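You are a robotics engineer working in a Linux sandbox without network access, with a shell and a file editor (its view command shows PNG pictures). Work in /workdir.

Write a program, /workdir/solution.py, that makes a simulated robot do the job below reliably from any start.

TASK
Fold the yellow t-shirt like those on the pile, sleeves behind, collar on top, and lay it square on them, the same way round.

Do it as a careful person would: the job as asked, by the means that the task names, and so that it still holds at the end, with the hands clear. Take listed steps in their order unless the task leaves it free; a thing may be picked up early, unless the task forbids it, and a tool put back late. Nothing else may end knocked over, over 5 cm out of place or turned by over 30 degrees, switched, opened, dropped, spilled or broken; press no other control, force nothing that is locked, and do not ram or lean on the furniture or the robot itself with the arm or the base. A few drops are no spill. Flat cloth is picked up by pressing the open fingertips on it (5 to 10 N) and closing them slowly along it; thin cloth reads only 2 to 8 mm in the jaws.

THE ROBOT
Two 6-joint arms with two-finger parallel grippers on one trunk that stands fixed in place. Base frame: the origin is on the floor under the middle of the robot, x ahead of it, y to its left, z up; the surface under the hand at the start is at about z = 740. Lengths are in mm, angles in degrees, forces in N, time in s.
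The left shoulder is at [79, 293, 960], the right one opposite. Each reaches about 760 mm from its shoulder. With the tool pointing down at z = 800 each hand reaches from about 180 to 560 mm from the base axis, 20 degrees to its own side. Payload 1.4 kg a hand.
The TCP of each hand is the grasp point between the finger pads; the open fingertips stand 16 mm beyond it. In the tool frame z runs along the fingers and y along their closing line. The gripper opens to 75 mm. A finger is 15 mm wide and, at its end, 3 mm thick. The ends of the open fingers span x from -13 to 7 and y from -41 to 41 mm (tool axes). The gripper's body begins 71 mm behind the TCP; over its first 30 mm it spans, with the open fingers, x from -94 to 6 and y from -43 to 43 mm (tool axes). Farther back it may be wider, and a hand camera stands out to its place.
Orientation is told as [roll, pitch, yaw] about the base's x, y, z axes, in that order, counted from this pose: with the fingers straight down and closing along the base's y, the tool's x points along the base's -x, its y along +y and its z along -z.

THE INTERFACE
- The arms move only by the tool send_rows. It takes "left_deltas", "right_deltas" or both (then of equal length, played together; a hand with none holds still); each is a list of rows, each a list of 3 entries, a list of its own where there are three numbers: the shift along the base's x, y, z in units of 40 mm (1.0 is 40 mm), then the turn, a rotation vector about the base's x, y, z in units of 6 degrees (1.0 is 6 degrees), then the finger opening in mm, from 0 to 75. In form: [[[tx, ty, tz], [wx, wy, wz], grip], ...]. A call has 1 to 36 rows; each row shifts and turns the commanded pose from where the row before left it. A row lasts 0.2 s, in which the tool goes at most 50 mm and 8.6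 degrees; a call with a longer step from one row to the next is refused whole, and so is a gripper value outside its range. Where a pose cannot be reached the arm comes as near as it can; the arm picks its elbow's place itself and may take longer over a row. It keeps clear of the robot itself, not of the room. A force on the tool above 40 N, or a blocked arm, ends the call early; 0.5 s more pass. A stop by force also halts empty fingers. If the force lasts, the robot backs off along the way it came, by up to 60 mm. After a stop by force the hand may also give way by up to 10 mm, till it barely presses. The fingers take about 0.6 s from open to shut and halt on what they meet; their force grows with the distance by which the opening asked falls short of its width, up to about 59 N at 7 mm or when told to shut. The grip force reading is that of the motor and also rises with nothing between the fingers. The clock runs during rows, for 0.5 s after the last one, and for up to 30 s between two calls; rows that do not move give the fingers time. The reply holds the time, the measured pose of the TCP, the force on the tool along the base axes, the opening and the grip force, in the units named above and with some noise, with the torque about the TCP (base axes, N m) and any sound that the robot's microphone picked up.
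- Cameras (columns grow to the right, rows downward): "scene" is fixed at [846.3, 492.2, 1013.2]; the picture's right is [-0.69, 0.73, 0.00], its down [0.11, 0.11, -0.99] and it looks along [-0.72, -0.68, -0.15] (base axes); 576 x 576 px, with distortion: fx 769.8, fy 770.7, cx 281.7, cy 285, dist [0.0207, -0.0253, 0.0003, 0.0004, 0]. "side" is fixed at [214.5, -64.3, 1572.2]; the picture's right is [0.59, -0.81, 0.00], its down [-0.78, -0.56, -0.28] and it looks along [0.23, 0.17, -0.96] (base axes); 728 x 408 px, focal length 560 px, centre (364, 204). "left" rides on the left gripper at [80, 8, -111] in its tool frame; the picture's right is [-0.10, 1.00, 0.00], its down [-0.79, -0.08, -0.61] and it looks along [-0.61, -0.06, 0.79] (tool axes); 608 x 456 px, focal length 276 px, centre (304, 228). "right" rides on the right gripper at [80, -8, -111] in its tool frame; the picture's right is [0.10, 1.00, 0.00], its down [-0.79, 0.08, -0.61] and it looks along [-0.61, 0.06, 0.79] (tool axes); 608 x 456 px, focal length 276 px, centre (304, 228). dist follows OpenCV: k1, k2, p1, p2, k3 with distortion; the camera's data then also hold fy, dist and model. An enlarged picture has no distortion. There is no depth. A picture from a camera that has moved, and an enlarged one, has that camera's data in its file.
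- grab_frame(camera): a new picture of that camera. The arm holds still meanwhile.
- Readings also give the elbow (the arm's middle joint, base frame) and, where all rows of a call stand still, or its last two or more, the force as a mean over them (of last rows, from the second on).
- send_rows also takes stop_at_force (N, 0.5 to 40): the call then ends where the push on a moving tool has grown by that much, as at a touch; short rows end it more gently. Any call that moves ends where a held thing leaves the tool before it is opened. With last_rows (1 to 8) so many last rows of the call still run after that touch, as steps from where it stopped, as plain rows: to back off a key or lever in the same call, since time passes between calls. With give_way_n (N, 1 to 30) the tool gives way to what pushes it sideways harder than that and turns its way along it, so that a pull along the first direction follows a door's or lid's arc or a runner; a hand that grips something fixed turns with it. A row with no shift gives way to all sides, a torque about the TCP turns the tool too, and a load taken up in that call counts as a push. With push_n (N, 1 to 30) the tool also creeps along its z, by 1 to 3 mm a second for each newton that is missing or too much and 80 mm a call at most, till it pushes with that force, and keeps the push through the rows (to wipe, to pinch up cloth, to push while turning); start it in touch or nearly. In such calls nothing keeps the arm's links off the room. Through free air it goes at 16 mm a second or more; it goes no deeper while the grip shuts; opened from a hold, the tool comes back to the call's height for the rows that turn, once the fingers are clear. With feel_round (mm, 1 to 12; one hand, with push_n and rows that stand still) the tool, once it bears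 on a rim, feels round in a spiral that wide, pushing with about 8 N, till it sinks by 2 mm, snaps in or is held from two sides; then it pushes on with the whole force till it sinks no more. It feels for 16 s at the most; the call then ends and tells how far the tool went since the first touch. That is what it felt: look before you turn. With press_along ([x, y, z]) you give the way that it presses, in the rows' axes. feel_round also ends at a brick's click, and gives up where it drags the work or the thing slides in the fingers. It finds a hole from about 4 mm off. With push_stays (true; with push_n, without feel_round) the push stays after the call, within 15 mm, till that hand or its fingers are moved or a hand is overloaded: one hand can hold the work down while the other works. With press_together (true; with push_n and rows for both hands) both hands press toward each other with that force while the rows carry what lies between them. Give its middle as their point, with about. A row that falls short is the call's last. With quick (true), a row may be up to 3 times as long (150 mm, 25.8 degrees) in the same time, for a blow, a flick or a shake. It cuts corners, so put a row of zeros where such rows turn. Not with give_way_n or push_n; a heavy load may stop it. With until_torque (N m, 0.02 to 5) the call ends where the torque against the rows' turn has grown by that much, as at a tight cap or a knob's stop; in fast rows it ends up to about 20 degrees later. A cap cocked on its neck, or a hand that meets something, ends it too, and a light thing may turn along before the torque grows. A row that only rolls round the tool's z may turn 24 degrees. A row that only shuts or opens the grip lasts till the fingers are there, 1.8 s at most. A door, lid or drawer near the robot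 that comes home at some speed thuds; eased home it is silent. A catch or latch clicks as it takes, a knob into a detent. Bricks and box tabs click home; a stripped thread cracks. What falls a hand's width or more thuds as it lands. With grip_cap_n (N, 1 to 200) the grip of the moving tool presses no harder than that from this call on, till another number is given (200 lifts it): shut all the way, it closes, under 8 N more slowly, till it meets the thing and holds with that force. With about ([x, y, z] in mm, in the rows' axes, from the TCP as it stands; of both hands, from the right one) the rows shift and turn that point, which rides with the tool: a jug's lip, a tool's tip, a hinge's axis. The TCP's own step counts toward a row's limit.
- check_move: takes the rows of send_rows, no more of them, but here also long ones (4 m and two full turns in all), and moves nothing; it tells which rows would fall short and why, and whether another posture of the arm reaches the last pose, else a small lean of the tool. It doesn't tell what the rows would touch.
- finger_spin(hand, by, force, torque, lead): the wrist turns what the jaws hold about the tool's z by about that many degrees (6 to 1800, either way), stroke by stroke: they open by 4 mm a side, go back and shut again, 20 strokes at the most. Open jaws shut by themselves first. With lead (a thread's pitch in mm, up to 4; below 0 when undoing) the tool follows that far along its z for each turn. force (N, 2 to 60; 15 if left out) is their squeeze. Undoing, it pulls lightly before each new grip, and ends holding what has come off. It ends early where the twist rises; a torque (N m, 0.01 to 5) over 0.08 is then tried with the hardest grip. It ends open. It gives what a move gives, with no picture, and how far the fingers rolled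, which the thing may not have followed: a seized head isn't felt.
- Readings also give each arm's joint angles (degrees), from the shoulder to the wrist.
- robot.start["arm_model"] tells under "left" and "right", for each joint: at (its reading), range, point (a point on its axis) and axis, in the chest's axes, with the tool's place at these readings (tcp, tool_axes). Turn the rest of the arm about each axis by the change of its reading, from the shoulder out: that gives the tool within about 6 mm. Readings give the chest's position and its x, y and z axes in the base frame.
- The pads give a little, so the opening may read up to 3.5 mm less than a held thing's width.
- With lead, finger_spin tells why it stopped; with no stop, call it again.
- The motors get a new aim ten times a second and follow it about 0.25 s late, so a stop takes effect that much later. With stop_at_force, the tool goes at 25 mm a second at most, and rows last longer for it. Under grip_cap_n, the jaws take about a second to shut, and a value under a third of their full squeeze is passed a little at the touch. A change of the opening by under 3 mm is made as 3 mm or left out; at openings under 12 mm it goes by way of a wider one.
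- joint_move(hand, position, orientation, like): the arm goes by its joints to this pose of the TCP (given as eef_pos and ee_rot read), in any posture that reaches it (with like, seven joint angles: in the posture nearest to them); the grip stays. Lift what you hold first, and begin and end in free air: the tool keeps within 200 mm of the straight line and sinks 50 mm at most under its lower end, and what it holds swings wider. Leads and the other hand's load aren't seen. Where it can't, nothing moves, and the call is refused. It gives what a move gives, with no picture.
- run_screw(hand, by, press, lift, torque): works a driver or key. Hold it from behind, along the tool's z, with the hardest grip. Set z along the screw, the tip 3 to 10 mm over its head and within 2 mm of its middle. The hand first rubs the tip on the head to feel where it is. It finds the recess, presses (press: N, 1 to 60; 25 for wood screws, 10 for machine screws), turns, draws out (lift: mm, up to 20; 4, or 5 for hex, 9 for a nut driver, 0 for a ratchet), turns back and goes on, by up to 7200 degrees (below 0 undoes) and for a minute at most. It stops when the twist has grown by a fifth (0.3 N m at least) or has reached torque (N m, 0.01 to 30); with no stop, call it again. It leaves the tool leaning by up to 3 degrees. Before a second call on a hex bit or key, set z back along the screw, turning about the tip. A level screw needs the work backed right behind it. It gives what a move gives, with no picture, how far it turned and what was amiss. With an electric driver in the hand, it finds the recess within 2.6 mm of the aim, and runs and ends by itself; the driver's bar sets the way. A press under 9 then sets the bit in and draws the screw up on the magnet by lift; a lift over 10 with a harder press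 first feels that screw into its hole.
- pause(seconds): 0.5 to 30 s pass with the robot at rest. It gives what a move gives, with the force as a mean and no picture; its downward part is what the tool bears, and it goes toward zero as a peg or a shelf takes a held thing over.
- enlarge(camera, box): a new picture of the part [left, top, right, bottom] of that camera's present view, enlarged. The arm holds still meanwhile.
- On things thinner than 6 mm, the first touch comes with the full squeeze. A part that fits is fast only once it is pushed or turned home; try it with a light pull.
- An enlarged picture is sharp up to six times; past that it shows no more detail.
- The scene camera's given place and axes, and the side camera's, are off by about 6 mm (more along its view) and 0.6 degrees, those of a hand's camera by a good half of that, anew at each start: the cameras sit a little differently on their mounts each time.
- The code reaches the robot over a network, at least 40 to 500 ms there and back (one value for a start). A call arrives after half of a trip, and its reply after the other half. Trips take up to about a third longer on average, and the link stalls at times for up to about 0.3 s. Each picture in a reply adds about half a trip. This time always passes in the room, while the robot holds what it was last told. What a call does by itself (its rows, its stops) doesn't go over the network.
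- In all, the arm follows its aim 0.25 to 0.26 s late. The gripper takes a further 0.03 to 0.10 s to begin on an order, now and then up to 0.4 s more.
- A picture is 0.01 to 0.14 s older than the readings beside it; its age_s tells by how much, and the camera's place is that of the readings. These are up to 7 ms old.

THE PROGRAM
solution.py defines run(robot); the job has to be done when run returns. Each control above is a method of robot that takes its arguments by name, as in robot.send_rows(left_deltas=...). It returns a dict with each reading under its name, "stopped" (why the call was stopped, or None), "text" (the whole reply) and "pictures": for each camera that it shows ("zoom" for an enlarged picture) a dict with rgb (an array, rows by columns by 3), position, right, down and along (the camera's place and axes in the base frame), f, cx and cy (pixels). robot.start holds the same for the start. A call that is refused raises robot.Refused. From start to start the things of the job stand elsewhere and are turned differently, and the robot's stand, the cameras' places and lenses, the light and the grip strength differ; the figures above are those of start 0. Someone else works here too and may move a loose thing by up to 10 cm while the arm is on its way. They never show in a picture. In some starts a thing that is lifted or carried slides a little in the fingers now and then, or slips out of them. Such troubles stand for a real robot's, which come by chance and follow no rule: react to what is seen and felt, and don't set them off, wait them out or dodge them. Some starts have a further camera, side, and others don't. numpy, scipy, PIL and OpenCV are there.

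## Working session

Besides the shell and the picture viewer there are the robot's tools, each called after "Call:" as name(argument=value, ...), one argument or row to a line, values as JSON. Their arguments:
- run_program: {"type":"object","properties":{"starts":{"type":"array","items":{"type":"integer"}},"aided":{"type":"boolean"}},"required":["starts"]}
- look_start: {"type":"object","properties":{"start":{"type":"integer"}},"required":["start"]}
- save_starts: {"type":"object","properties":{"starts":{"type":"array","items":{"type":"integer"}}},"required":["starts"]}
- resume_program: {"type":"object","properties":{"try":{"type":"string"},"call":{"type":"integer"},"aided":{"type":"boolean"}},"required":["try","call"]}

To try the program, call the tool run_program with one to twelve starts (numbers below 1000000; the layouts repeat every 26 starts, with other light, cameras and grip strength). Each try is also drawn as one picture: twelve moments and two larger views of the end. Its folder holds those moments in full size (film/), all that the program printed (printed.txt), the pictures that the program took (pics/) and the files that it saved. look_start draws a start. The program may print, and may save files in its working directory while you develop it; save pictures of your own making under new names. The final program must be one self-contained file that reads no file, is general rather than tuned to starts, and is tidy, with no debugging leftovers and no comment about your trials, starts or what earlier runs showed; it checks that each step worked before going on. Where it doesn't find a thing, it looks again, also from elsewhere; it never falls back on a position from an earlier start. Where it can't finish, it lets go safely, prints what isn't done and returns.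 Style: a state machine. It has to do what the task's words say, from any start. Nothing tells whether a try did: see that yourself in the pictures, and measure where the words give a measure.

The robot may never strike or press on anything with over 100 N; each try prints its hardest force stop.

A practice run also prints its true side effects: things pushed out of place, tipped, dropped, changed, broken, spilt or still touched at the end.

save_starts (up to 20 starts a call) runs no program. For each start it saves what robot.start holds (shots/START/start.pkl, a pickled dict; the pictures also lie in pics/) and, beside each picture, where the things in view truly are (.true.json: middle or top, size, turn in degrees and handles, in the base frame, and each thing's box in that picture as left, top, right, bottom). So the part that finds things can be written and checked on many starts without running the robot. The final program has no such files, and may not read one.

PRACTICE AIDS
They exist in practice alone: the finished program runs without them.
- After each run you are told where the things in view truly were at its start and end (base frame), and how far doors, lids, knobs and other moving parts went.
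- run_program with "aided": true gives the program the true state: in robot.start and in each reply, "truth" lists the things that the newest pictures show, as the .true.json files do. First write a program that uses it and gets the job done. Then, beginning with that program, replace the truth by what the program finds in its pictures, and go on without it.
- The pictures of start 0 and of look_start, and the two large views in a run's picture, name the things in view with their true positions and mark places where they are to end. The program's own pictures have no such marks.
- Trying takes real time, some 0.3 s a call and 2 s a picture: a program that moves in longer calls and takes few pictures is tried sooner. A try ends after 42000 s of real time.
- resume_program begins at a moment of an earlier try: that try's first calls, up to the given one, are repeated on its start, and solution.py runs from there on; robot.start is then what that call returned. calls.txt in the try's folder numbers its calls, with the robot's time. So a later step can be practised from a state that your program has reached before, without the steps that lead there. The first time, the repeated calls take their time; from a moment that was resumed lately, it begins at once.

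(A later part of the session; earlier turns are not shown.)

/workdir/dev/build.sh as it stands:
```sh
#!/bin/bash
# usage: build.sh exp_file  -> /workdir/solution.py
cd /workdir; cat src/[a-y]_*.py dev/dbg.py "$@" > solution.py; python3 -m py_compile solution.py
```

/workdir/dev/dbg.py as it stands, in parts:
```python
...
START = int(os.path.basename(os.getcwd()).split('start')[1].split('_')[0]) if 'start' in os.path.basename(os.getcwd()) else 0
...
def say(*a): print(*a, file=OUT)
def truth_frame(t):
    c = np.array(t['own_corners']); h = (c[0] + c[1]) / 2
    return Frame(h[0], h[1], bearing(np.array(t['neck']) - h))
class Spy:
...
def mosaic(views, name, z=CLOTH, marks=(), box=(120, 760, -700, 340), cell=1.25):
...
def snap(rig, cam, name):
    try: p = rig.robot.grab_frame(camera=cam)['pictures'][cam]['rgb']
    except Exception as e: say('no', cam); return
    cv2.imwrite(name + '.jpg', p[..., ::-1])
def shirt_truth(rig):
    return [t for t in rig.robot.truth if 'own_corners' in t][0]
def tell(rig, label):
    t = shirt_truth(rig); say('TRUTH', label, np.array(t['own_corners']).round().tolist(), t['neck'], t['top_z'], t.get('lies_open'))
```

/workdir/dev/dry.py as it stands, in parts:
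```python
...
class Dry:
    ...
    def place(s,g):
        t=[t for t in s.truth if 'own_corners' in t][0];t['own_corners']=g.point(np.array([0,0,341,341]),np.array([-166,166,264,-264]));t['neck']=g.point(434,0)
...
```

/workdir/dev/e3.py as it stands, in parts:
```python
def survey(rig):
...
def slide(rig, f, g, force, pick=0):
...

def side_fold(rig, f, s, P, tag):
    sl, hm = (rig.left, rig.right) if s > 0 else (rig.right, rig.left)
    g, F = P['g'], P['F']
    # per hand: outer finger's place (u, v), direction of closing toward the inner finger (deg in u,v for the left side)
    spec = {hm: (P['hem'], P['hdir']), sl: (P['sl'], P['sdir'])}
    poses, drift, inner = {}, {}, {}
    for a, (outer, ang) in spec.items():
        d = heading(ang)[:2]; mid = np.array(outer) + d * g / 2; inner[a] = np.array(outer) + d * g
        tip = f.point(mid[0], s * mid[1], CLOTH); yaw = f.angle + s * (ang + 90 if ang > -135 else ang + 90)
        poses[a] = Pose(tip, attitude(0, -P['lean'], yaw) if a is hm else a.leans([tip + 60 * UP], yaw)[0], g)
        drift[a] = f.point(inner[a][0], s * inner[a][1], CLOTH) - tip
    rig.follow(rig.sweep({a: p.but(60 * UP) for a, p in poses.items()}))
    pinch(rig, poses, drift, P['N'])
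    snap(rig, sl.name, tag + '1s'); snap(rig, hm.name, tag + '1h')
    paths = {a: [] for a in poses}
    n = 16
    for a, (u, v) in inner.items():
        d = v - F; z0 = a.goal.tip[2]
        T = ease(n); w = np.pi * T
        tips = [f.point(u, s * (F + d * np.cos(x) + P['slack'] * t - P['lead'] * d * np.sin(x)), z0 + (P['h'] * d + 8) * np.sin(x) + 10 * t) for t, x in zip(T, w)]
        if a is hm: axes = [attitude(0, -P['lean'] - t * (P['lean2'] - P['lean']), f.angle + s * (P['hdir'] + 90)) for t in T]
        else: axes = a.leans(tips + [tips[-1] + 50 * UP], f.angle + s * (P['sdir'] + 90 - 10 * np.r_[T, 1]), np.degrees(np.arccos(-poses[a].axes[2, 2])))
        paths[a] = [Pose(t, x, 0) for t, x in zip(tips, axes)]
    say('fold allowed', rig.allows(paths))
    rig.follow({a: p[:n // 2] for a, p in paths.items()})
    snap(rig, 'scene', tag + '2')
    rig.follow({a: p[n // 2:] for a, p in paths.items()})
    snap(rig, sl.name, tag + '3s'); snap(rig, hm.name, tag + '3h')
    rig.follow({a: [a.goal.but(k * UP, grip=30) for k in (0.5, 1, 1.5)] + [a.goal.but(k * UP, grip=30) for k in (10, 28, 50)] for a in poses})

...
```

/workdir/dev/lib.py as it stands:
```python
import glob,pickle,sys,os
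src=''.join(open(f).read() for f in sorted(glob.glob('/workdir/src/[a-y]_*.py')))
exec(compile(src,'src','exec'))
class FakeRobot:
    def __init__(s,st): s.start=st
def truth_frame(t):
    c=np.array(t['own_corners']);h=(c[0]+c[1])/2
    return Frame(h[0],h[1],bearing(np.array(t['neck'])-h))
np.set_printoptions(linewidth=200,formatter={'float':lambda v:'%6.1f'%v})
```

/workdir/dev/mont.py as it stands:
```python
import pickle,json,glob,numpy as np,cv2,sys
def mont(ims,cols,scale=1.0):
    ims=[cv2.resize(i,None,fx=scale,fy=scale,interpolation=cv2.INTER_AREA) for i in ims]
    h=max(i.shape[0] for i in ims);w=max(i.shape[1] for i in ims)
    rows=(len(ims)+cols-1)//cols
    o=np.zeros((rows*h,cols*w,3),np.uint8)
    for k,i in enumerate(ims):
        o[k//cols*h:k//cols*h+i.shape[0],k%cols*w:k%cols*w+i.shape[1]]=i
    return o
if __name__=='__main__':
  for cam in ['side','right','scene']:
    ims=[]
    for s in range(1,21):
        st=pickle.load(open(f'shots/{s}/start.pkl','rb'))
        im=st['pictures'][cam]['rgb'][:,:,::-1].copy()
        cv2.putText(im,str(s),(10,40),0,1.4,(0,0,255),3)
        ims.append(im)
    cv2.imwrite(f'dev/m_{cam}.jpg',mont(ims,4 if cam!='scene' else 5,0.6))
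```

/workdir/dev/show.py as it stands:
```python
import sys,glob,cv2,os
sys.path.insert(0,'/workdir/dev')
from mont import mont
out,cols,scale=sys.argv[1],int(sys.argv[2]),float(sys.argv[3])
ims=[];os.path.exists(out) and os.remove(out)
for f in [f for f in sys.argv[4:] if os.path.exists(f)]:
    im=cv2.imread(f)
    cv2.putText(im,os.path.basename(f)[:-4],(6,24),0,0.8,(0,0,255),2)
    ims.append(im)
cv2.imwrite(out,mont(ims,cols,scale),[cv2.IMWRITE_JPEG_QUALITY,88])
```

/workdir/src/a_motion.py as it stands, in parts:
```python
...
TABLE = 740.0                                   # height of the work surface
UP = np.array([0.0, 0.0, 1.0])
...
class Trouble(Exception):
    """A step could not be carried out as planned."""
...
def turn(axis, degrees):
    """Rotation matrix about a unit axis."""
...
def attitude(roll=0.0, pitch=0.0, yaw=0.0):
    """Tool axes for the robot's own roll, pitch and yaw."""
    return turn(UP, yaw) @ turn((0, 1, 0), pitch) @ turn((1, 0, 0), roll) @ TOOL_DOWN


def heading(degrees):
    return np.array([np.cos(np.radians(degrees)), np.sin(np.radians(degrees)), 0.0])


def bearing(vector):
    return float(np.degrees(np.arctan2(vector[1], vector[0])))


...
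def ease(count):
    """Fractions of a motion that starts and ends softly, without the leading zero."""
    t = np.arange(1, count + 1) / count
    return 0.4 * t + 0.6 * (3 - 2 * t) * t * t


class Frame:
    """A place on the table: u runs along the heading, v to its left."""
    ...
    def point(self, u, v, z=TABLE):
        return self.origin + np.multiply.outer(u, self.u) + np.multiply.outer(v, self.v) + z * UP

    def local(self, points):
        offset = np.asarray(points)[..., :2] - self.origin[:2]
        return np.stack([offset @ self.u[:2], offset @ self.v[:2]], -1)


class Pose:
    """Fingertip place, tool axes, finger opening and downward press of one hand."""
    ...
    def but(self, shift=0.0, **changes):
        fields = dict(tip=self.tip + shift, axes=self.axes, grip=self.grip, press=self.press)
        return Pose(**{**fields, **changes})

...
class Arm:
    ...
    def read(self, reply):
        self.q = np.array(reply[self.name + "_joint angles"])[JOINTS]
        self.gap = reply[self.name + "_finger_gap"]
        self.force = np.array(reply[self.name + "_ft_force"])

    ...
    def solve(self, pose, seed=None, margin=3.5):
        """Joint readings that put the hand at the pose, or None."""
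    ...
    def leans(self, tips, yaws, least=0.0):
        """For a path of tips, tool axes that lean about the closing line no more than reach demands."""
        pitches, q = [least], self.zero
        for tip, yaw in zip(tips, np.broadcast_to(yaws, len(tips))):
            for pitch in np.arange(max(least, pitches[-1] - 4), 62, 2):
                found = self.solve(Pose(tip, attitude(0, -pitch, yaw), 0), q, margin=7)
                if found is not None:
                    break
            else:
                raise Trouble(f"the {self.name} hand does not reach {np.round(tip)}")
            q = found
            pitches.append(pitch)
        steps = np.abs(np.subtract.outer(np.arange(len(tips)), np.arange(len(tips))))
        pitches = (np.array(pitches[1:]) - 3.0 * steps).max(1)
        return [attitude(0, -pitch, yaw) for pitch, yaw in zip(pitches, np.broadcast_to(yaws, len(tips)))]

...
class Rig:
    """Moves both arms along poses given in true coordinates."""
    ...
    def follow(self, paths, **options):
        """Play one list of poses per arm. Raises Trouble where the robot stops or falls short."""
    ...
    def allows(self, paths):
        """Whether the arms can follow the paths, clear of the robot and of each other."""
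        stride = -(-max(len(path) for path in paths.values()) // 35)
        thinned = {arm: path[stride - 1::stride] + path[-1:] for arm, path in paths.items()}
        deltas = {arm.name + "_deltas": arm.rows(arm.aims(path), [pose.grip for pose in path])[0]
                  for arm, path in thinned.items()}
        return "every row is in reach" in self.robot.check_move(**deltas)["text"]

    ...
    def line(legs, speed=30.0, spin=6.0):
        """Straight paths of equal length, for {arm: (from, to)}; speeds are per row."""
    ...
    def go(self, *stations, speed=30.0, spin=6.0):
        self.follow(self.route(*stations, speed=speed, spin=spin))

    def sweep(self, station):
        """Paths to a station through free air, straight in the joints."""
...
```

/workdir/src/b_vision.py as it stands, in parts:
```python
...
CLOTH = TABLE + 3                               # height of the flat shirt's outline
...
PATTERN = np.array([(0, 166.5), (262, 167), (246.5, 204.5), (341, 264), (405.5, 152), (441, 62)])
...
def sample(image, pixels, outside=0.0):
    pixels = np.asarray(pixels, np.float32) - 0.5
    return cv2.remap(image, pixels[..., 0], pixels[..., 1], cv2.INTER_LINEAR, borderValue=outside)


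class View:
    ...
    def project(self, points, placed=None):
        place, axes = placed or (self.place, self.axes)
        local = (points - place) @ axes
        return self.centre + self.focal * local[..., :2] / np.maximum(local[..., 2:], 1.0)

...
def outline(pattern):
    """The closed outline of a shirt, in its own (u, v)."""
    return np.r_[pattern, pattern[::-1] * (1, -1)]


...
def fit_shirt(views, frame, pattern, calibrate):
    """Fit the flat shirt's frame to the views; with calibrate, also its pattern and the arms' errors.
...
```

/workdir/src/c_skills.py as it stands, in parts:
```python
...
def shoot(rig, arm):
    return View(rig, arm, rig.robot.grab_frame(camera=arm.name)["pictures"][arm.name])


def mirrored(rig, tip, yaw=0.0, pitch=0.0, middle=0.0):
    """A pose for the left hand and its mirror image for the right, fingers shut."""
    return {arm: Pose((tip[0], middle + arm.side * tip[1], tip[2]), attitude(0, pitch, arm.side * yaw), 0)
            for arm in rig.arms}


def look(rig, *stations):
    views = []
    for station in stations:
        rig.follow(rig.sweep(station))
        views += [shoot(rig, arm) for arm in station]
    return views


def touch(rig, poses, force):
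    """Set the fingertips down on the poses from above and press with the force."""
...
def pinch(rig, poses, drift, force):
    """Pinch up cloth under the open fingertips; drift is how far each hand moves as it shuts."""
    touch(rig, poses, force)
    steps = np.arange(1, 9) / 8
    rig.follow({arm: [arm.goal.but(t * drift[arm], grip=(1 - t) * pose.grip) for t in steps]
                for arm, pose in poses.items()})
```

```bash
cd /workdir; cat >> src/b_vision.py <<'E'


class Patch:
    """The footprint of a piece of cloth in a frame: what no view shows to be bare."""
    CELL = 2.0

    def __init__(self, views, frame, inside, z=CLOTH, span=((-100, 540), (-320, 320))):
        self.frame = frame
        self.us, self.vs = (np.arange(low, high + 1, self.CELL) for low, high in span)
        points = frame.point(*np.meshgrid(self.us, self.vs, indexing="ij"), z)
        cloth, bare = np.zeros((2,) + points.shape[:2], bool)
        for view in views:
            pixels = view.project(points)
            seen = (sample(view.clear, pixels) > 0.99) & ((points - view.place) @ view.axes[:, 2] > 30)
            yellow = sample(view.yellow, pixels) > 0.3
            cloth |= seen & yellow
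            bare |= seen & ~yellow
        self.bare = bare
        solid = cv2.morphologyEx((cloth & ~bare).astype(np.uint8), cv2.MORPH_OPEN, np.ones((3, 3), np.uint8))
        seed = (inside[1] - self.vs[0]) / self.CELL, (inside[0] - self.us[0]) / self.CELL
        contours = [c for c in cv2.findContours(solid, cv2.RETR_EXTERNAL, cv2.CHAIN_APPROX_NONE)[0]
                    if cv2.contourArea(c) > 1500]
        if not contours:
            raise Trouble("the shirt is not where it should be")
        contour = max(contours, key=lambda c: cv2.pointPolygonTest(c, seed, True))
        self.mask = cv2.drawContours(np.zeros_like(solid), [contour], 0, 1, -1).astype(bool)

    def sides(self, first, last):
        """Rows of u, right edge and left edge, for u from first to last."""
        rows = np.flatnonzero((self.us >= first) & (self.us <= last) & self.mask.any(1))
        mask = self.mask[rows]
        return np.c_[self.us[rows], self.vs[mask.argmax(1)] - 1, self.vs[::-1][mask[:, ::-1].argmax(1)] + 1]

    def ends(self, first, last):
        """Rows of v, near edge and far edge, for v from first to last."""
        columns = np.flatnonzero((self.vs >= first) & (self.vs <= last) & self.mask.any(0))
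        mask = self.mask[:, columns]
        return np.c_[self.vs[columns], self.us[mask.argmax(0)] - 1, self.us[::-1][mask[::-1].argmax(0)] + 1]

    def squared(self):
        """The frame at the middle of the near edge and along the sides, the length and the width."""
        near, far = np.median(self.ends(-np.inf, np.inf)[:, 1:], 0)
        u, right, left = self.sides(near + 25, far - 35).T
        slope, offset = np.polyfit(u, (right + left) / 2, 1)
        middle = offset + slope * near
        near = np.median(self.ends(middle - 55, middle + 55)[:, 1])
        frame = Frame(*self.frame.point(near, middle)[:2], self.frame.angle + np.degrees(np.arctan(slope)))
        return frame, far - near, float(np.median(left - right))
E
python3 - <<'E'
s=open('/workdir/dev/e3.py').read()
open('/workdir/dev/x_slide.py','w').write(s[:s.index('def side_fold')])
E
cat > dev/e5.py <<'E'

def opening(arm, grip=28):
    back = -arm.goal.axes[:, 2]
    return [arm.goal.but(k * UP, grip=grip, press=0) for k in (0.5, 1, 1.5)] + [arm.goal.but(k * (0.5 * UP + 0.6 * back), grip=grip, press=0) for k in (10, 28, 50)]

def side_fold(rig, f, s, P, tag):
    sl, hm = (rig.left, rig.right) if s > 0 else (rig.right, rig.left)
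    F = P['F']; spec = {hm: P['hem'], sl: P['sl']}; inner, z0, start = {}, {}, {}
    for a, (outer, ang, g, yend) in spec.items():
        d = heading(ang)[:2]; mid = np.array(outer) + d * g / 2; inner[a] = np.array(outer) + d * g
        tip = f.point(mid[0], s * mid[1], CLOTH); yaw = f.angle + s * (ang + 90)
        pose = Pose(tip, a.leans([tip + 30 * UP], yaw, -6 if a is hm else 0)[0], g)
        drift = f.point(inner[a][0], s * inner[a][1], CLOTH) - tip
        hover = Pose(tip + 50 * UP, a.leans([tip + 50 * UP], yaw)[0], g)
        if a is hm:
            rig.follow(rig.sweep({hm: hover, sl: Pose((400, s * 330, 900), attitude(), spec[sl][2])}))
            say('hem ok', rig.allows({a: [pose.but(22 * UP), pose.but(-4 * UP, press=P['N'])]}), np.degrees(np.arccos(-pose.axes[2, 2])))
        else:
            aside = rig.line({hm: (hm.goal, hm.goal.but(3 * UP, press=0, axes=turn(f.u, s * 25) @ hm.goal.axes))})
            rig.follow({**aside, **rig.sweep({sl: hover})})
        pinch(rig, {a: pose}, {a: drift}, P['N'])
        z0[a] = a.goal.tip[2]; start[a] = (ang + 90, np.degrees(np.arcsin(pose.axes[:, 2] @ heading(yaw))))
    paths = {}; n = 16; T = ease(n); w = np.pi * T
    for a, (u, v) in inner.items():
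        d = v - F; yaws = f.angle + s * (start[a][0] + T * (spec[a][3] - start[a][0]))
        tips = [f.point(u, s * (F + d * np.cos(x) + P['slack'] * t - P['lead'] * d * np.sin(x)), z0[a] + (P['h'] * d + 8) * np.sin(x) + 9 * t) for t, x in zip(T, w)]
        if a is hm: axes = [turn(f.u, s * (25 + t * (P['roll'] - 25))) @ attitude(0, -start[a][1] * (1 - t), y) for t, y in zip(T, yaws)]
        else: axes = a.leans(tips, yaws, start[a][1])
        paths[a] = [Pose(t, x, 0) for t, x in zip(tips, axes)]
    say('fold allowed', rig.allows(paths))
    rig.follow(paths)
    snap(rig, sl.name, tag + '3s'); snap(rig, hm.name, tag + '3h')
    rig.follow({a: opening(a) for a in paths})

VIEWS = {}
def keep(name, V):
    VIEWS[name] = [(v.arm.name, v.q, v.arm.errors, v.rgb, v.focal, v.centre, v.mount_place, v.mount_axes, v.clear.astype(np.uint8)) for v in V]
    pickle.dump(VIEWS.pop(name), open('v_%s.pkl' % name, 'wb'))

def overview(rig, name, marks=()):
    V = look(rig, mirrored(rig, (310, 170, 945)), mirrored(rig, (520, 190, 915), 5, -16))
    mosaic(V, name + '.jpg', marks=marks, box=(200, 760, -280, 280)); tell(rig, name); keep(name, V)
    return V

def half_fold(rig, f, width, P):
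    g = P['hg']; v = width / 2 - P['hin']; lean = P['hlean']
    poses = {a: Pose(f.point(P['hu'] + g / 2, a.side * v, CLOTH + 2), attitude(0, -lean, f.angle - a.side * 90), g) for a in rig.arms}
    rig.follow(rig.sweep({a: p.but(50 * UP) for a, p in poses.items()}))
    pinch(rig, poses, {a: f.u * g / 2 for a in poses}, 7)
    snap(rig, 'right', 'f1')
    def station(x, z, roll=0):
        return {a: Pose((x, a.side * v + f.point(200, 0)[1], z), turn((0, 1, 0), -roll) @ attitude(0, -lean, -a.side * 90), 0) for a in rig.arms}
    H = P['H']
    rig.go(station(265, 800), station(250, 743 + H), speed=22)
    rig.go(station(350, 743 + H - 45, -10), speed=22)
    V = [shoot(rig, a) for a in rig.arms]; keep('f2', V); tell(rig, 'lifted'); snap(rig, 'scene', 'f2')
    neck = np.array(shirt_truth(rig)['neck']); end = neck[0] + P['over']
    R = end - 345; path = {a: [] for a in rig.arms}; h0 = H - 45
    for t in ease(12):
        x = 350 + (end - 350) * np.sin(t * np.pi / 2) ** 1.15; z = 768 + (743 + h0 - 768) * np.cos(t * np.pi / 2) ** 1.15
        for a, p in station(x, z, -10 + t * (10 + max(0, (end - 520) / 3.5))).items():
            path[a].append(p.but((0, (neck[1] - f.point(200, 0)[1]) * t, 0)))
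    say('half allowed', rig.allows(path))
    rig.follow(path); snap(rig, 'right', 'f3')
    rig.follow({a: opening(a) for a in rig.arms})
    return Frame(end - 215, neck[1], 0)

def transfer(rig, p, P):
    R = rig.right; g = P['sg']
    pile = [t for t in rig.robot.start['truth'] + rig.robot.piles if 'folded' in t['name']]; pile = max(pile, key=lambda t: t['centre'][2])
    h = pile['yaw'] + 90; q = Frame(*(np.array(pile['centre']) - 114.5 * heading(h))[:2], h)
    for lean in range(P['slean'], 0, -5):
        axes = turn(UP, p.angle) @ attitude(-lean, 0, 90); c = np.cos(np.radians(lean)) * p.u + np.sin(np.radians(lean)) * UP
        pose = Pose(p.point(-12, 0, TABLE + 3 * np.sin(np.radians(lean))) + c * g / 2, axes, g)
        try:
            if rig.allows({R: [pose.but(60 * UP), pose.but(-5 * UP, press=4), pose.but(-c * g / 2 - 5 * UP, press=4)]}): break
        except Trouble: pass
    say('scoop lean', lean)
    rig.follow(rig.sweep({R: pose.but(50 * UP), rig.left: Pose((330, 260, 900), attitude(0, 0, -60), 0)}))
    touch(rig, {R: pose}, 3)
    rig.go({R: R.goal.but(p.u * (12 + P['under']))}, speed=6)
    snap(rig, 'right', 'h0')
    rig.follow({R: [R.goal.but(-t * c * g / 2, grip=(1 - t) * g) for t in np.arange(1, 9) / 8] + [R.goal.but(-c * g / 2, grip=0)]})
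    snap(rig, 'right', 'h1')
    top = p.point(70, -60, 1010)
    def pose_at(tip, h, lean, spin): 
        return Pose(tip, turn(UP, h) @ turn((0, 1, 0), -lean) @ attitude(0, 0, spin), 0)
    rig.go({R: pose_at(p.point(25, 0, 840), p.angle, lean, 90)}, {R: pose_at(top, p.angle, 25, 90)}, speed=25)
    snap(rig, 'left', 'h2')
    far = q.point(229 + P['beyond'], 0, 1030)
    need = 25
    while R.solve(pose_at(far, h, need, -90), R.zero, 6) is None and need < 75: need += 5
    say('need lean', need)
    mid = (top + far) / 2
    path = []
    for t in ease(30):
        b = np.clip(t * 1.3 - .3, 0, 1)
        tip = top + b * (far - top) + 20 * UP * np.sin(np.pi * t)
        path.append(pose_at(tip, p.angle + t * (h - p.angle), 25 + b * (need - 25), 90 - 180 * t))
    rig.follow({R: path}); snap(rig, 'left', 'h3'); snap(rig, 'scene', 'h3s')
    path = []; end = q.point(P['endu'], 0, 802 + 14)
    for t in ease(16):
        tip = far + t * (end - far); tip[2] = end[2] + (far[2] - end[2]) * (1 - t) ** P['pow']
        path.append(pose_at(tip, h, need + t * (P['llean'] - need), -90))
    say('lay allowed', rig.allows({R: path}))
    rig.follow({R: path}); snap(rig, 'right', 'h4')
    c = R.goal.axes[:, 1] * np.sign(R.goal.axes[2, 1]); back = -R.goal.axes[:, 2]
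    rig.follow({R: [R.goal.but(c * k / 2, grip=k) for k in (12, 20, 28)] + [R.goal.but(c * 14 + back * k, grip=28) for k in (10, 25, 45)]})
    rig.go({R: R.goal.but(60 * UP)})
    V = look(rig, *[{R: Pose(t, R.leans([t], y)[0], 0)} for t, y in ((q.point(60, 130, 960), h - 45), (q.point(40, -130, 950), h))])
    mosaic(V, 'i_laid.jpg', z=815, marks=[q.point(np.array([0, 0, 229, 229]), np.array([-94, 94, 94, -94]))], box=(q.origin[0] - 100, q.origin[0] + 350, q.origin[1] - 225, q.origin[1] + 225), cell=1)
    keep('i', V); tell(rig, 'laid')

HEM = [((14, 162), -90, 28, 0), ((14, 172), -90, 32, 0), ((10, 161), -60, 28, -10), ((4, 170), -60, 34, -10),
       ((7, 160), -45, 28, -20), ((10, 161), -60, 22, 30), ((30, 162), -90, 24, 0), ((-2, 169), -45, 36, -20)]
SL = [((330, 252), -90, 28, -15), ((300, 232), -58, 28, -30), ((315, 242), -75, 28, -25), ((325, 263), -90, 32, -15)]
def run(robot):
    rig = Rig(Spy(robot)); rig.robot.piles = []
    k = START // 26 % 8
    P = dict(F=90, N=6, slack=22, lead=0.15, h=0.8, hem=HEM[k], sl=SL[(k + k // 4) % 4], roll=[45, 45, 45, 45, 45, 60, 25, 45][k],
             hg=32, hu=[5, -6][k % 2], hin=18, hlean=30, H=235, over=-25, sg=50, slean=[50, 35, 20, 35][k % 4], under=[10, 20][k // 4], beyond=15, endu=15, pow=1.0, llean=50)
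    say(P)
    try:
        f, shape, V = survey(rig); rig.robot.piles = rig.robot.truth
        g = Frame(260, 12, 0)
        slide(rig, f, g, 4)
        if type(robot).__name__ == 'Dry': robot.place(g)
        V = overview(rig, 'a_slid', [g.point(*outline(PATTERN).T)])
        f, _, sh = fit_shirt(V, g, shape, False); t = truth_frame(shirt_truth(rig))
        say('after slide', sh, f.origin, f.angle, 'truth', t.origin, t.angle)
        box = lambda f: f.point(np.array([0, 0, 450, 450]), np.array([-94, 94, 94, -94]))
        side_fold(rig, f, -1, P, 'b')
        V = overview(rig, 'c_one', [box(f)])
        f2, _, sh = fit_shirt(V, f, shape, False); say('after first', sh, f.local(f2.origin), f2.angle - f.angle); f = f2
        say('fold v', Patch(V, f, (200, 0)).sides(10, 420)[::25, 1])
        side_fold(rig, f, 1, P, 'd')
        V = overview(rig, 'e_two', [box(f)])
        pa = Patch(V, f, (200, 0)); say('sides', pa.sides(10, 420)[::25, 1:].T)
        f, L, W = pa.squared(); say('strip', f.origin, f.angle, L, W)
        if type(robot).__name__ == 'Dry': W = 185; robot.place(Frame(130, 0, 0))
        p = half_fold(rig, f, W, P)
        V = overview(rig, 'g_half', [p.point(np.array([0, 0, 229, 229]), np.array([-94, 94, 94, -94]))])
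        if type(robot).__name__ != 'Dry': p, L, W = Patch(V, p, (110, 0)).squared(); say('package', p.origin, p.angle, L, W)
        transfer(rig, p, P)
    except Exception as e:
        import traceback; say(traceback.format_exc()); print('TROUBLE', str(e)[:150])
E
dev/build.sh dev/x_slide.py dev/e5.py; for s in 4 30 56 82 108 134 160 186 3 8 7 10; do python3 dev/dry.py $s;  grep -A3 'need lean\|line .* in run' /tmp/dry/000_start$s/out.txt | grep "need\|, in " | cut -c1-100; done
```

```text
dry 4 sim 138 s, real 4 s
need lean 25
TROUBLE the right hand does not reach [574.0 -197.0 741.0]
dry 30 sim 40 s, real 2 s
  File "/workdir/solution.py", line 834, in run
  File "/workdir/solution.py", line 723, in side_fold
dry 56 sim 137 s, real 4 s
need lean 25
dry 82 sim 137 s, real 4 s
need lean 25
TROUBLE the right hand does not reach [574.0 -197.0 741.0]
dry 108 sim 40 s, real 2 s
  File "/workdir/solution.py", line 834, in run
  File "/workdir/solution.py", line 723, in side_fold
dry 134 sim 138 s, real 4 s
need lean 25
dry 160 sim 138 s, real 4 s
need lean 25
dry 186 sim 138 s, real 4 s
need lean 25
dry 3 sim 136 s, real 4 s
need lean 30
TROUBLE the right hand does not reach [287.0 -383.0 832.0]
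dry 8 sim 126 s, real 4 s
need lean 25
  File "/workdir/solution.py", line 846, in run
  File "/workdir/solution.py", line 807, in transfer
dry 7 sim 136 s, real 4 s
need lean 25
dry 10 sim 137 s, real 4 s
need lean 25
```

```bash
cd /workdir/dev; cat > t_pile.py <<'E'
from lib import *
import json,re
st=pickle.load(open('/workdir/shots/1/start.pkl','rb'))
rig=Rig(FakeRobot(st));L,R=rig.arms
P={2:(540,-360,-93)}
for n in list(range(32))+[52,53]:
    for f in glob.glob('/workdir/shots/%d/pics/*.true.json'%n):
        for t in json.load(open(f))['things']:
            if 'folded' in t['name'] and t['centre'][2]>785: P[n%26]=(t['centre'][0],t['centre'][1],t['yaw'])
pickle.dump(P,open('piles.pkl','wb'))
def pose_at(tip,h,lean,spin): return Pose(tip, turn(UP, h) @ turn((0, 1, 0), -lean) @ attitude(0, 0, spin), 0)
for n,(x,y,a) in sorted(P.items()):
    h=a+90;q=Frame(*(np.array([x,y,0])-114.5*heading(h))[:2],h)
    o=[]
    for spin in (-90,90):
      for tip in (q.point(244,0,1030),q.point(15,0,816)):
        ok=[l for l in range(-40,91,5) if R.solve(pose_at(tip,h,l,spin),R.zero,5) is not None]
        o.append('%3d..%3d'%(min(ok),max(ok)) if ok else '   none ')
    print(n,(int(x),int(y),int(h)),'near',q.origin[:2],o)
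E
python3 t_pile.py
```

```text
0 (456, -316, -9) near [ 342.9 -298.1] [' 25.. 90', '-30.. 40', ' 25.. 90', '-30.. 50']
1 (297, -368, -9) near [ 183.9 -350.1] [' 10.. 90', '-40.. 90', ' 10.. 90', '-40.. 90']
2 (540, -360, -3) near [ 425.7 -354.0] [' 40.. 90', '-20.. 65', ' 40.. 90', '-20.. 60']
3 (382, -492, 18) near [ 273.1 -527.4] [' 25.. 90', '-40.. 85', ' 70.. 90', '   none ']
4 (444, -409, -14) near [ 332.9 -381.3] [' 25.. 90', '-30.. 45', ' 25.. 90', '-30.. 45']
5 (368, -347, -6) near [ 254.1 -335.0] [' 15.. 90', '-40.. 30', ' 15.. 90', '-40.. 25']
6 (318, -292, 11) near [ 205.6 -313.8] [' 15.. 90', '-40.. 90', ' 10.. 90', '-40.. 20']
7 (344, -413, 15) near [ 233.4 -442.6] [' 20.. 90', '-40.. 85', ' 15.. 90', '-40..-40']
8 (367, -401, -13) near [ 255.4 -375.2] [' 15.. 90', '-40.. 30', ' 15.. 90', '-40.. 30']
9 (415, -348, -17) near [ 305.5 -314.5] [' 20.. 90', '-35.. 35', ' 20.. 90', '-35.. 40']
10 (399, -400, -5) near [ 284.9 -390.0] [' 20.. 90', '-35.. 45', ' 20.. 90', '-40.. 30']
11 (384, -370, 9) near [ 270.9 -387.9] [' 20.. 90', '-40.. 70', ' 15.. 90', '-40..  5']
12 (357, -496, -11) near [ 244.6 -474.2] [' 20.. 90', '-35.. 75', ' 20.. 90', '-40..  0']
13 (371, -384, 0) near [ 256.5 -384.0] [' 20.. 90', '-40.. 40', ' 15.. 90', '-40.. 30']
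14 (519, -360, -7) near [ 405.4 -346.0] [' 35.. 90', '-20.. 60', ' 35.. 90', '-20.. 60']
15 (388, -470, -1) near [ 273.5 -468.0] [' 25.. 90', '-35.. 75', ' 20.. 90', '-40..-20']
16 (421, -392, -31) near [ 322.9 -333.0] [' 20.. 90', '-35.. 35', ' 25.. 90', '-35.. 60']
17 (433, -355, -22) near [ 326.8 -312.1] [' 20.. 90', '-35.. 35', ' 25.. 90', '-35.. 50']
18 (435, -304, -16) near [ 324.9 -272.4] [' 20.. 90', '-35.. 35', ' 25.. 90', '-35.. 55']
19 (491, -580, 16) near [ 380.9 -611.6] [' 60.. 90', '-10.. 90', ' 70.. 90', '   none ']
20 (406, -447, 0) near [ 291.5 -447.0] [' 25.. 90', '-35.. 75', ' 20.. 90', '-35.. -5']
21 (405, -557, -6) near [ 291.1 -545.0] [' 35.. 90', '-25.. 80', ' 25.. 90', '   none ']
23 (507, -489, -28) near [ 405.9 -435.2] [' 40.. 90', '-20.. 60', ' 40.. 90', '-20.. 65']
24 (475, -348, -11) near [ 362.6 -326.2] [' 30.. 90', '-30.. 45', ' 30.. 90', '-25.. 50']
25 (492, -352, -1) near [ 377.5 -350.0] [' 30.. 90', '-25.. 60', ' 30.. 90', '-25.. 50']
```

```bash
cd /workdir; python3 - <<'E'
s=open('dev/e5.py').read()
s=s.replace("a.leans([tip + 30 * UP], yaw, -6 if a is hm else 0)[0]","a.leans([tip - 8 * UP, tip + 30 * UP] * 2, yaw, -6 if a is hm else 0)[1]")
a=s.index("    path = []; end = q.point(P['endu']");b=s.index("    rig.follow({R: path}); snap(rig, 'right', 'h4')")
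s=s[:a]+'''    end = q.point(P['endu'], 0, 802 + 14)
    for llean in range(P['llean'], -20, -5):
        path = []
        for t in ease(16):
            tip = far + t * (end - far); tip[2] = end[2] + (far[2] - end[2]) * (1 - t) ** P['pow']
            path.append(pose_at(tip, h, need + t * (llean - need), -90))
        try:
            if rig.allows({R: path + [path[-1].but(-45 * path[-1].axes[:, 2] + 14 * UP)]}): break
        except Trouble: pass
    say('lay lean', llean)
'''+s[b:]
open('dev/e5.py','w').write(s)
s=open('src/a_motion.py').read()
s=s.replace("found = self.solve(Pose(tip, attitude(0, -pitch, yaw), 0), q, margin=7)","found = self.solve(Pose(tip, attitude(0, -pitch, yaw), 0), q, margin=8)")
open('src/a_motion.py','w').write(s)
E
dev/build.sh dev/x_slide.py dev/e5.py; for s in 4 30 108 3 8 1 ; do python3 dev/dry.py $s;  grep -A3 'lay lean\|line .* in run' /tmp/dry/000_start$s/out.txt | grep "lean\|, in " | cut -c1-100; done
```

```text
dry 4 sim 137 s, real 4 s
lay lean 50
TROUBLE the right hand does not reach [574.0 -197.0 741.0]
dry 30 sim 40 s, real 2 s
  File "/workdir/solution.py", line 839, in run
  File "/workdir/solution.py", line 723, in side_fold
TROUBLE the right hand does not reach [574.0 -197.0 741.0]
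dry 108 sim 40 s, real 2 s
  File "/workdir/solution.py", line 839, in run
  File "/workdir/solution.py", line 723, in side_fold
dry 3 sim 135 s, real 5 s
lay lean 50
dry 8 sim 137 s, real 4 s
lay lean 35
dry 1 sim 136 s, real 4 s
lay lean 30
```

```bash
cd /workdir; python3 - <<'E'
s=open('src/a_motion.py').read()
s=s.replace("""            for pitch in np.arange(max(least""","""            tip = tip + 15 * heading(bearing(tip - self.points[0]))       # reach to spare
            for pitch in np.arange(max(least""").replace("q, margin=8)","q, margin=5)")
open('src/a_motion.py','w').write(s)
E
dev/build.sh dev/x_slide.py dev/e5.py; for s in 4 30 56 82 108 134 160 186; do python3 dev/dry.py $s;  grep -A3 'hem ok\|line .* in run' /tmp/dry/000_start$s/out.txt | grep "hem ok\|, in " | cut -c1-100| tr '\n' ' '; done
```

```text
dry 4 sim 137 s, real 5 s
hem ok True 4.000000000000042 hem ok True 6.000000000000026 dry 30 sim 137 s, real 4 s
hem ok True 0.0 hem ok True 10.000000000000012 dry 56 sim 137 s, real 5 s
hem ok True 1.9999999999999472 hem ok True 7.999999999999981 dry 82 sim 137 s, real 5 s
hem ok True 4.000000000000042 hem ok True 10.000000000000012 dry 108 sim 137 s, real 5 s
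hem ok True 4.000000000000042 hem ok True 10.000000000000012 dry 134 sim 138 s, real 5 s
hem ok True 4.000000000000042 hem ok True 10.000000000000012 dry 160 sim 137 s, real 5 s
hem ok True 0.0 hem ok True 11.999999999999988 dry 186 sim 138 s, real 5 s
hem ok True 4.000000000000042 hem ok True 10.000000000000012 
```

Call:
run_program(
  starts=[4,39,72,88,108,143,176,192],
  aided=true,
)

```text
start 4: the program ran to its end; ended at 71 s after 61 calls; force stops 0; side effects: none; picture: runs/013_start4/film.png
truly, at the start (base frame, mm): yellow t-shirt middle [430.0, 33.0, 742.0], its own corners (two of the hem, then the upper outer ends) [[202.0, -138.0, 742.0], [195.0, 195.0, 742.0], [540.0, 288.0, 743.0], [550.0, -217.0, 743.0]], the middle of its top edge [633.0, 37.0, 742.0], 100% lying open; folded yellow t-shirt middle [444.0, -409.0, 792.0], turned -104.0 degrees; folded yellow t-shirt middle [445.0, -422.0, 771.0], turned -103.0 degrees; folded yellow t-shirt middle [451.0, -415.0, 750.0], turned -106.0 degrees
truly, at the end (base frame, mm): yellow t-shirt middle [487.0, 11.0, 744.0], its own corners (two of the hem, then the upper outer ends) [[260.0, -57.0, 754.0], [269.0, 183.0, 742.0], [620.0, 246.0, 742.0], [564.0, -231.0, 746.0]], the middle of its top edge [687.0, -8.0, 742.0], 94% lying open; sealed bead pot middle [760.0, 500.0, 779.0], turned 90.0 degrees
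TROUBLE right hand out of reach, approached as far as the arm can: row 2 (row 2: the arm would meet the robot's body; short by 20.0 mm and 2.0 degrees)

start 39: the program ran to its end; ended at 78 s after 61 calls; force stops 0; side effects: wj tee is still touched; picture: runs/013_start39/film.png
truly, at the start (base frame, mm): yellow t-shirt middle [487.0, 62.0, 742.0], its own corners (two of the hem, then the upper outer ends) [[233.0, -67.0, 742.0], [284.0, 262.0, 742.0], [640.0, 294.0, 743.0], [561.0, -205.0, 743.0]], the middle of its top edge [687.0, 31.0, 742.0], 100% lying open; folded yellow t-shirt middle [371.0, -384.0, 792.0], turned -90.0 degrees; folded yellow t-shirt middle [377.0, -390.0, 771.0], turned -88.0 degrees; folded yellow t-shirt middle [380.0, -386.0, 750.0], turned -91.0 degrees
truly, at the end (base frame, mm): yellow t-shirt middle [496.0, 40.0, 745.0], its own corners (two of the hem, then the upper outer ends) [[274.0, -19.0, 759.0], [257.0, 148.0, 743.0], [599.0, 259.0, 742.0], [629.0, 57.0, 765.0]], the middle of its top edge [696.0, 11.0, 742.0], 74% lying open
TROUBLE right hand out of reach, approached as far as the arm can: row 1 (row 1: the arm would meet the robot's body; short by 4.0 mm and 0.0 degrees)

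start 72: the program ran to its end; ended at 149 s after 126 calls; force stops 0; side effects: none; picture: runs/013_start72/film.png
truly, at the start (base frame, mm): yellow t-shirt middle [455.0, 21.0, 742.0], its own corners (two of the hem, then the upper outer ends) [[230.0, -153.0, 742.0], [218.0, 179.0, 742.0], [561.0, 277.0, 743.0], [579.0, -227.0, 743.0]], the middle of its top edge [658.0, 28.0, 742.0], 100% lying open; folded yellow t-shirt middle [406.0, -447.0, 792.0], turned -90.0 degrees; folded yellow t-shirt middle [412.0, -454.0, 771.0], turned -89.0 degrees; folded yellow t-shirt middle [415.0, -450.0, 750.0], turned -92.0 degrees
truly, at the end (base frame, mm): yellow t-shirt middle [389.0, -449.0, 819.0], its own corners (two of the hem, then the upper outer ends) [[419.0, -393.0, 809.0], [428.0, -429.0, 804.0], [531.0, -491.0, 786.0], [372.0, -450.0, 836.0]], the middle of its top edge [472.0, -430.0, 804.0], 31% lying open; folded yellow t-shirt middle [406.0, -447.0, 792.0], turned -90.0 degrees; folded yellow t-shirt middle [412.0, -454.0, 771.0], turned -89.0 degrees; folded yellow t-shirt middle [415.0, -450.0, 750.0], turned -92.0 degrees

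start 88: the program ran to its end; ended at 168 s after 135 calls; force stops 0; side effects: none; picture: runs/013_start88/film.png
truly, at the start (base frame, mm): yellow t-shirt middle [490.0, 60.0, 742.0], its own corners (two of the hem, then the upper outer ends) [[323.0, -171.0, 742.0], [218.0, 145.0, 742.0], [519.0, 336.0, 743.0], [678.0, -143.0, 743.0]], the middle of its top edge [682.0, 124.0, 742.0], 100% lying open; folded yellow t-shirt middle [399.0, -400.0, 792.0], turned -95.0 degrees; folded yellow t-shirt middle [402.0, -410.0, 771.0], turned -94.0 degrees; folded yellow t-shirt middle [407.0, -407.0, 750.0], turned -97.0 degrees
truly, at the end (base frame, mm): yellow t-shirt middle [340.0, -394.0, 823.0], its own corners (two of the hem, then the upper outer ends) [[356.0, -378.0, 877.0], [417.0, -401.0, 834.0], [363.0, -394.0, 803.0], [342.0, -442.0, 807.0]], the middle of its top edge [443.0, -425.0, 804.0], 21% lying open; folded yellow t-shirt middle [399.0, -400.0, 792.0], turned -95.0 degrees; folded yellow t-shirt middle [402.0, -410.0, 771.0], turned -94.0 degrees; folded yellow t-shirt middle [407.0, -407.0, 750.0], turned -97.0 degrees

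start 108: the program ran to its end; ended at 146 s after 126 calls; force stops 0; side effects: none; picture: runs/013_start108/film.png
truly, at the start (base frame, mm): yellow t-shirt middle [430.0, 33.0, 742.0], its own corners (two of the hem, then the upper outer ends) [[202.0, -138.0, 742.0], [195.0, 195.0, 742.0], [540.0, 288.0, 743.0], [550.0, -217.0, 743.0]], the middle of its top edge [633.0, 38.0, 742.0], 100% lying open; folded yellow t-shirt middle [444.0, -409.0, 792.0], turned -104.0 degrees; folded yellow t-shirt middle [445.0, -422.0, 771.0], turned -103.0 degrees; folded yellow t-shirt middle [451.0, -415.0, 750.0], turned -105.0 degrees
truly, at the end (base frame, mm): yellow t-shirt middle [417.0, -405.0, 823.0], its own corners (two of the hem, then the upper outer ends) [[536.0, -349.0, 804.0], [475.0, -481.0, 804.0], [465.0, -377.0, 814.0], [449.0, -441.0, 829.0]], the middle of its top edge [521.0, -446.0, 804.0], 25% lying open; folded yellow t-shirt middle [444.0, -409.0, 792.0], turned -104.0 degrees; folded yellow t-shirt middle [445.0, -422.0, 771.0], turned -103.0 degrees

start 143: the program ran to its end; ended at 192 s after 134 calls; force stops 0; side effects: none; picture: runs/013_start143/film.png
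truly, at the start (base frame, mm): yellow t-shirt middle [487.0, 62.0, 742.0], its own corners (two of the hem, then the upper outer ends) [[233.0, -67.0, 742.0], [284.0, 262.0, 742.0], [640.0, 294.0, 743.0], [561.0, -205.0, 743.0]], the middle of its top edge [687.0, 31.0, 742.0], 100% lying open; folded yellow t-shirt middle [371.0, -384.0, 792.0], turned -90.0 degrees; folded yellow t-shirt middle [377.0, -390.0, 771.0], turned -88.0 degrees; folded yellow t-shirt middle [380.0, -386.0, 750.0], turned -91.0 degrees
truly, at the end (base frame, mm): yellow t-shirt middle [345.0, -371.0, 820.0], its own corners (two of the hem, then the upper outer ends) [[306.0, -370.0, 852.0], [298.0, -401.0, 850.0], [376.0, -356.0, 806.0], [443.0, -362.0, 803.0]], the middle of its top edge [420.0, -400.0, 829.0], 24% lying open; folded yellow t-shirt middle [371.0, -384.0, 792.0], turned -90.0 degrees; folded yellow t-shirt middle [377.0, -390.0, 771.0], turned -88.0 degrees; folded yellow t-shirt middle [380.0, -386.0, 750.0], turned -91.0 degrees

start 176: the program ran to its end; ended at 72 s after 62 calls; force stops 0; side effects: none; picture: runs/013_start176/film.png
truly, at the start (base frame, mm): yellow t-shirt middle [455.0, 21.0, 742.0], its own corners (two of the hem, then the upper outer ends) [[230.0, -153.0, 742.0], [218.0, 179.0, 742.0], [561.0, 277.0, 743.0], [579.0, -227.0, 743.0]], the middle of its top edge [658.0, 28.0, 742.0], 100% lying open; folded yellow t-shirt middle [406.0, -447.0, 792.0], turned -90.0 degrees; folded yellow t-shirt middle [412.0, -454.0, 771.0], turned -89.0 degrees; folded yellow t-shirt middle [415.0, -450.0, 750.0], turned -92.0 degrees
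truly, at the end (base frame, mm): yellow t-shirt middle [488.0, 31.0, 744.0], its own corners (two of the hem, then the upper outer ends) [[260.0, -34.0, 764.0], [269.0, 180.0, 742.0], [619.0, 237.0, 742.0], [593.0, 37.0, 763.0]], the middle of its top edge [686.0, -21.0, 742.0], 77% lying open
TROUBLE right hand out of reach, approached as far as the arm can: row 1 (row 1: the arm would meet the robot's body; short by 12.0 mm and 1.0 degrees)

start 192: the program ran to its end; ended at 17 s after 17 calls; force stops 0; side effects: none; picture: runs/013_start192/film.png
truly, at the start (base frame, mm): yellow t-shirt middle [490.0, 60.0, 742.0], its own corners (two of the hem, then the upper outer ends) [[323.0, -171.0, 742.0], [217.0, 145.0, 742.0], [519.0, 336.0, 743.0], [678.0, -143.0, 743.0]], the middle of its top edge [682.0, 124.0, 742.0], 100% lying open; folded yellow t-shirt middle [399.0, -399.0, 792.0], turned -95.0 degrees; folded yellow t-shirt middle [402.0, -410.0, 771.0], turned -94.0 degrees; folded yellow t-shirt middle [408.0, -406.0, 750.0], turned -97.0 degrees
truly, at the end (base frame, mm): yellow t-shirt middle [490.0, 60.0, 742.0], its own corners (two of the hem, then the upper outer ends) [[323.0, -171.0, 742.0], [217.0, 145.0, 742.0], [519.0, 336.0, 743.0], [678.0, -143.0, 743.0]], the middle of its top edge [682.0, 124.0, 742.0], 100% lying open; folded yellow t-shirt middle [399.0, -399.0, 792.0], turned -95.0 degrees; folded yellow t-shirt middle [408.0, -406.0, 750.0], turned -97.0 degrees; leaflet middle [1026.0, -50.0, 873.0], turned 90.0 degrees
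TROUBLE stopped in row 14 (left hand): the arm was blocked (arm near the other arm); the commanded pose is now the measured one
```

```bash
cd /workdir/runs; S="4 39 72 88 108 143 176 192"; for s in $S; do echo == $s; grep "hem ok\|allowed\|first\|fold v\|strip\|package\|lean [0-9]" 013_start$s/out.txt | grep -v "File\|TRUTH\|^{\|say(" | cut -c1-100 | sed 's/\(\.[0-9]\)[0-9]*/\1/g' | tr '\n' ';'; echo; done; python3 ../dev/show.py ../dev/v.jpg 8 0.5 $(for n in c_one e_two g_half i_laid; do for s in $S; do f=013_start$s/$n.jpg; [ -f $f ] && echo $f || echo 013_start$s/a_slid.jpg; done; done)
```

```text
== 4
hem ok True 6.0;fold allowed True;after first 0.5 [-4.5 -3.9] -1.0;fold v [-89.0 -93.0 -107.0 -121.0 -111.0 -209.0 -241.0 -191.0 -101.0];hem ok False 11.9;
== 39
hem ok True 1.9;fold allowed True;after first 0.3 [0.2 -21.1] 1.7;fold v [45.0 53.0 59.0 63.0 65.0 5.0 -7.0 -19.0 -35.0];hem ok True 0.0;
== 72
hem ok True 1.9;fold allowed True;after first 0.5 [-0.9 -8.9] -1.5;fold v [-87.0 -133.0 -103.0 -85.0 -85.0 -85.0 -85.0 -87.0 -87.0];hem ok True 7.9;fold allowed True;strip [258.5 -8.5 0.0] 5.8 286.0 178.0;half allowed True;package [317.0 13.9 0.0] -3.4 218.0 196.0;scoop lean 20;need lean 25;lay lean 50;
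== 88
hem ok True 7.9;fold allowed True;after first 0.4 [-3.0 -18.0] 1.9;fold v [-91.0 -91.0 -89.0 -87.0 -85.0 -85.0 -83.0 -81.0 -79.0];hem ok True 1.9;fold allowed True;strip [469.8 42.1 0.0] -5.2 220.0 140.0;half allowed True;package [241.0 -53.9 0.0] 5.7 160.0 158.0;scoop lean 5;need lean 25;lay lean 50;
== 108
hem ok True 1.9;fold allowed True;after first 0.5 [-1.2 -3.0] -0.4;fold v [-83.0 -125.0 -97.0 -87.0 -87.0 -89.0 -89.0 -91.0 -89.0];hem ok True 11.9;fold allowed True;strip [260.2 3.1 0.0] 3.8 422.0 170.0;half allowed True;package [315.0 26.4 0.0] -5.1 210.0 170.0;scoop lean 40;need lean 25;lay lean 45;
== 143
hem ok True 4.0;fold allowed True;after first 0.4 [7.0 -18.0] 2.4;fold v [-85.0 -89.0 -89.0 -89.0 -87.0 -89.0 -93.0 -93.0 -95.0];hem ok True 6.0;fold allowed True;strip [472.9 23.0 0.0] 3.0 220.0 188.0;half allowed True;package [276.0 52.0 0.0] 0.2 144.0 130.0;scoop lean 25;need lean 25;lay lean 45;
== 176
hem ok True 4.0;fold allowed True;after first 0.5 [-1.5 -2.3] -2.0;fold v [-83.0 -83.0 -83.0 -85.0 -85.0 -73.0 -73.0 -75.0 -85.0];hem ok False 18.0;
== 192
```

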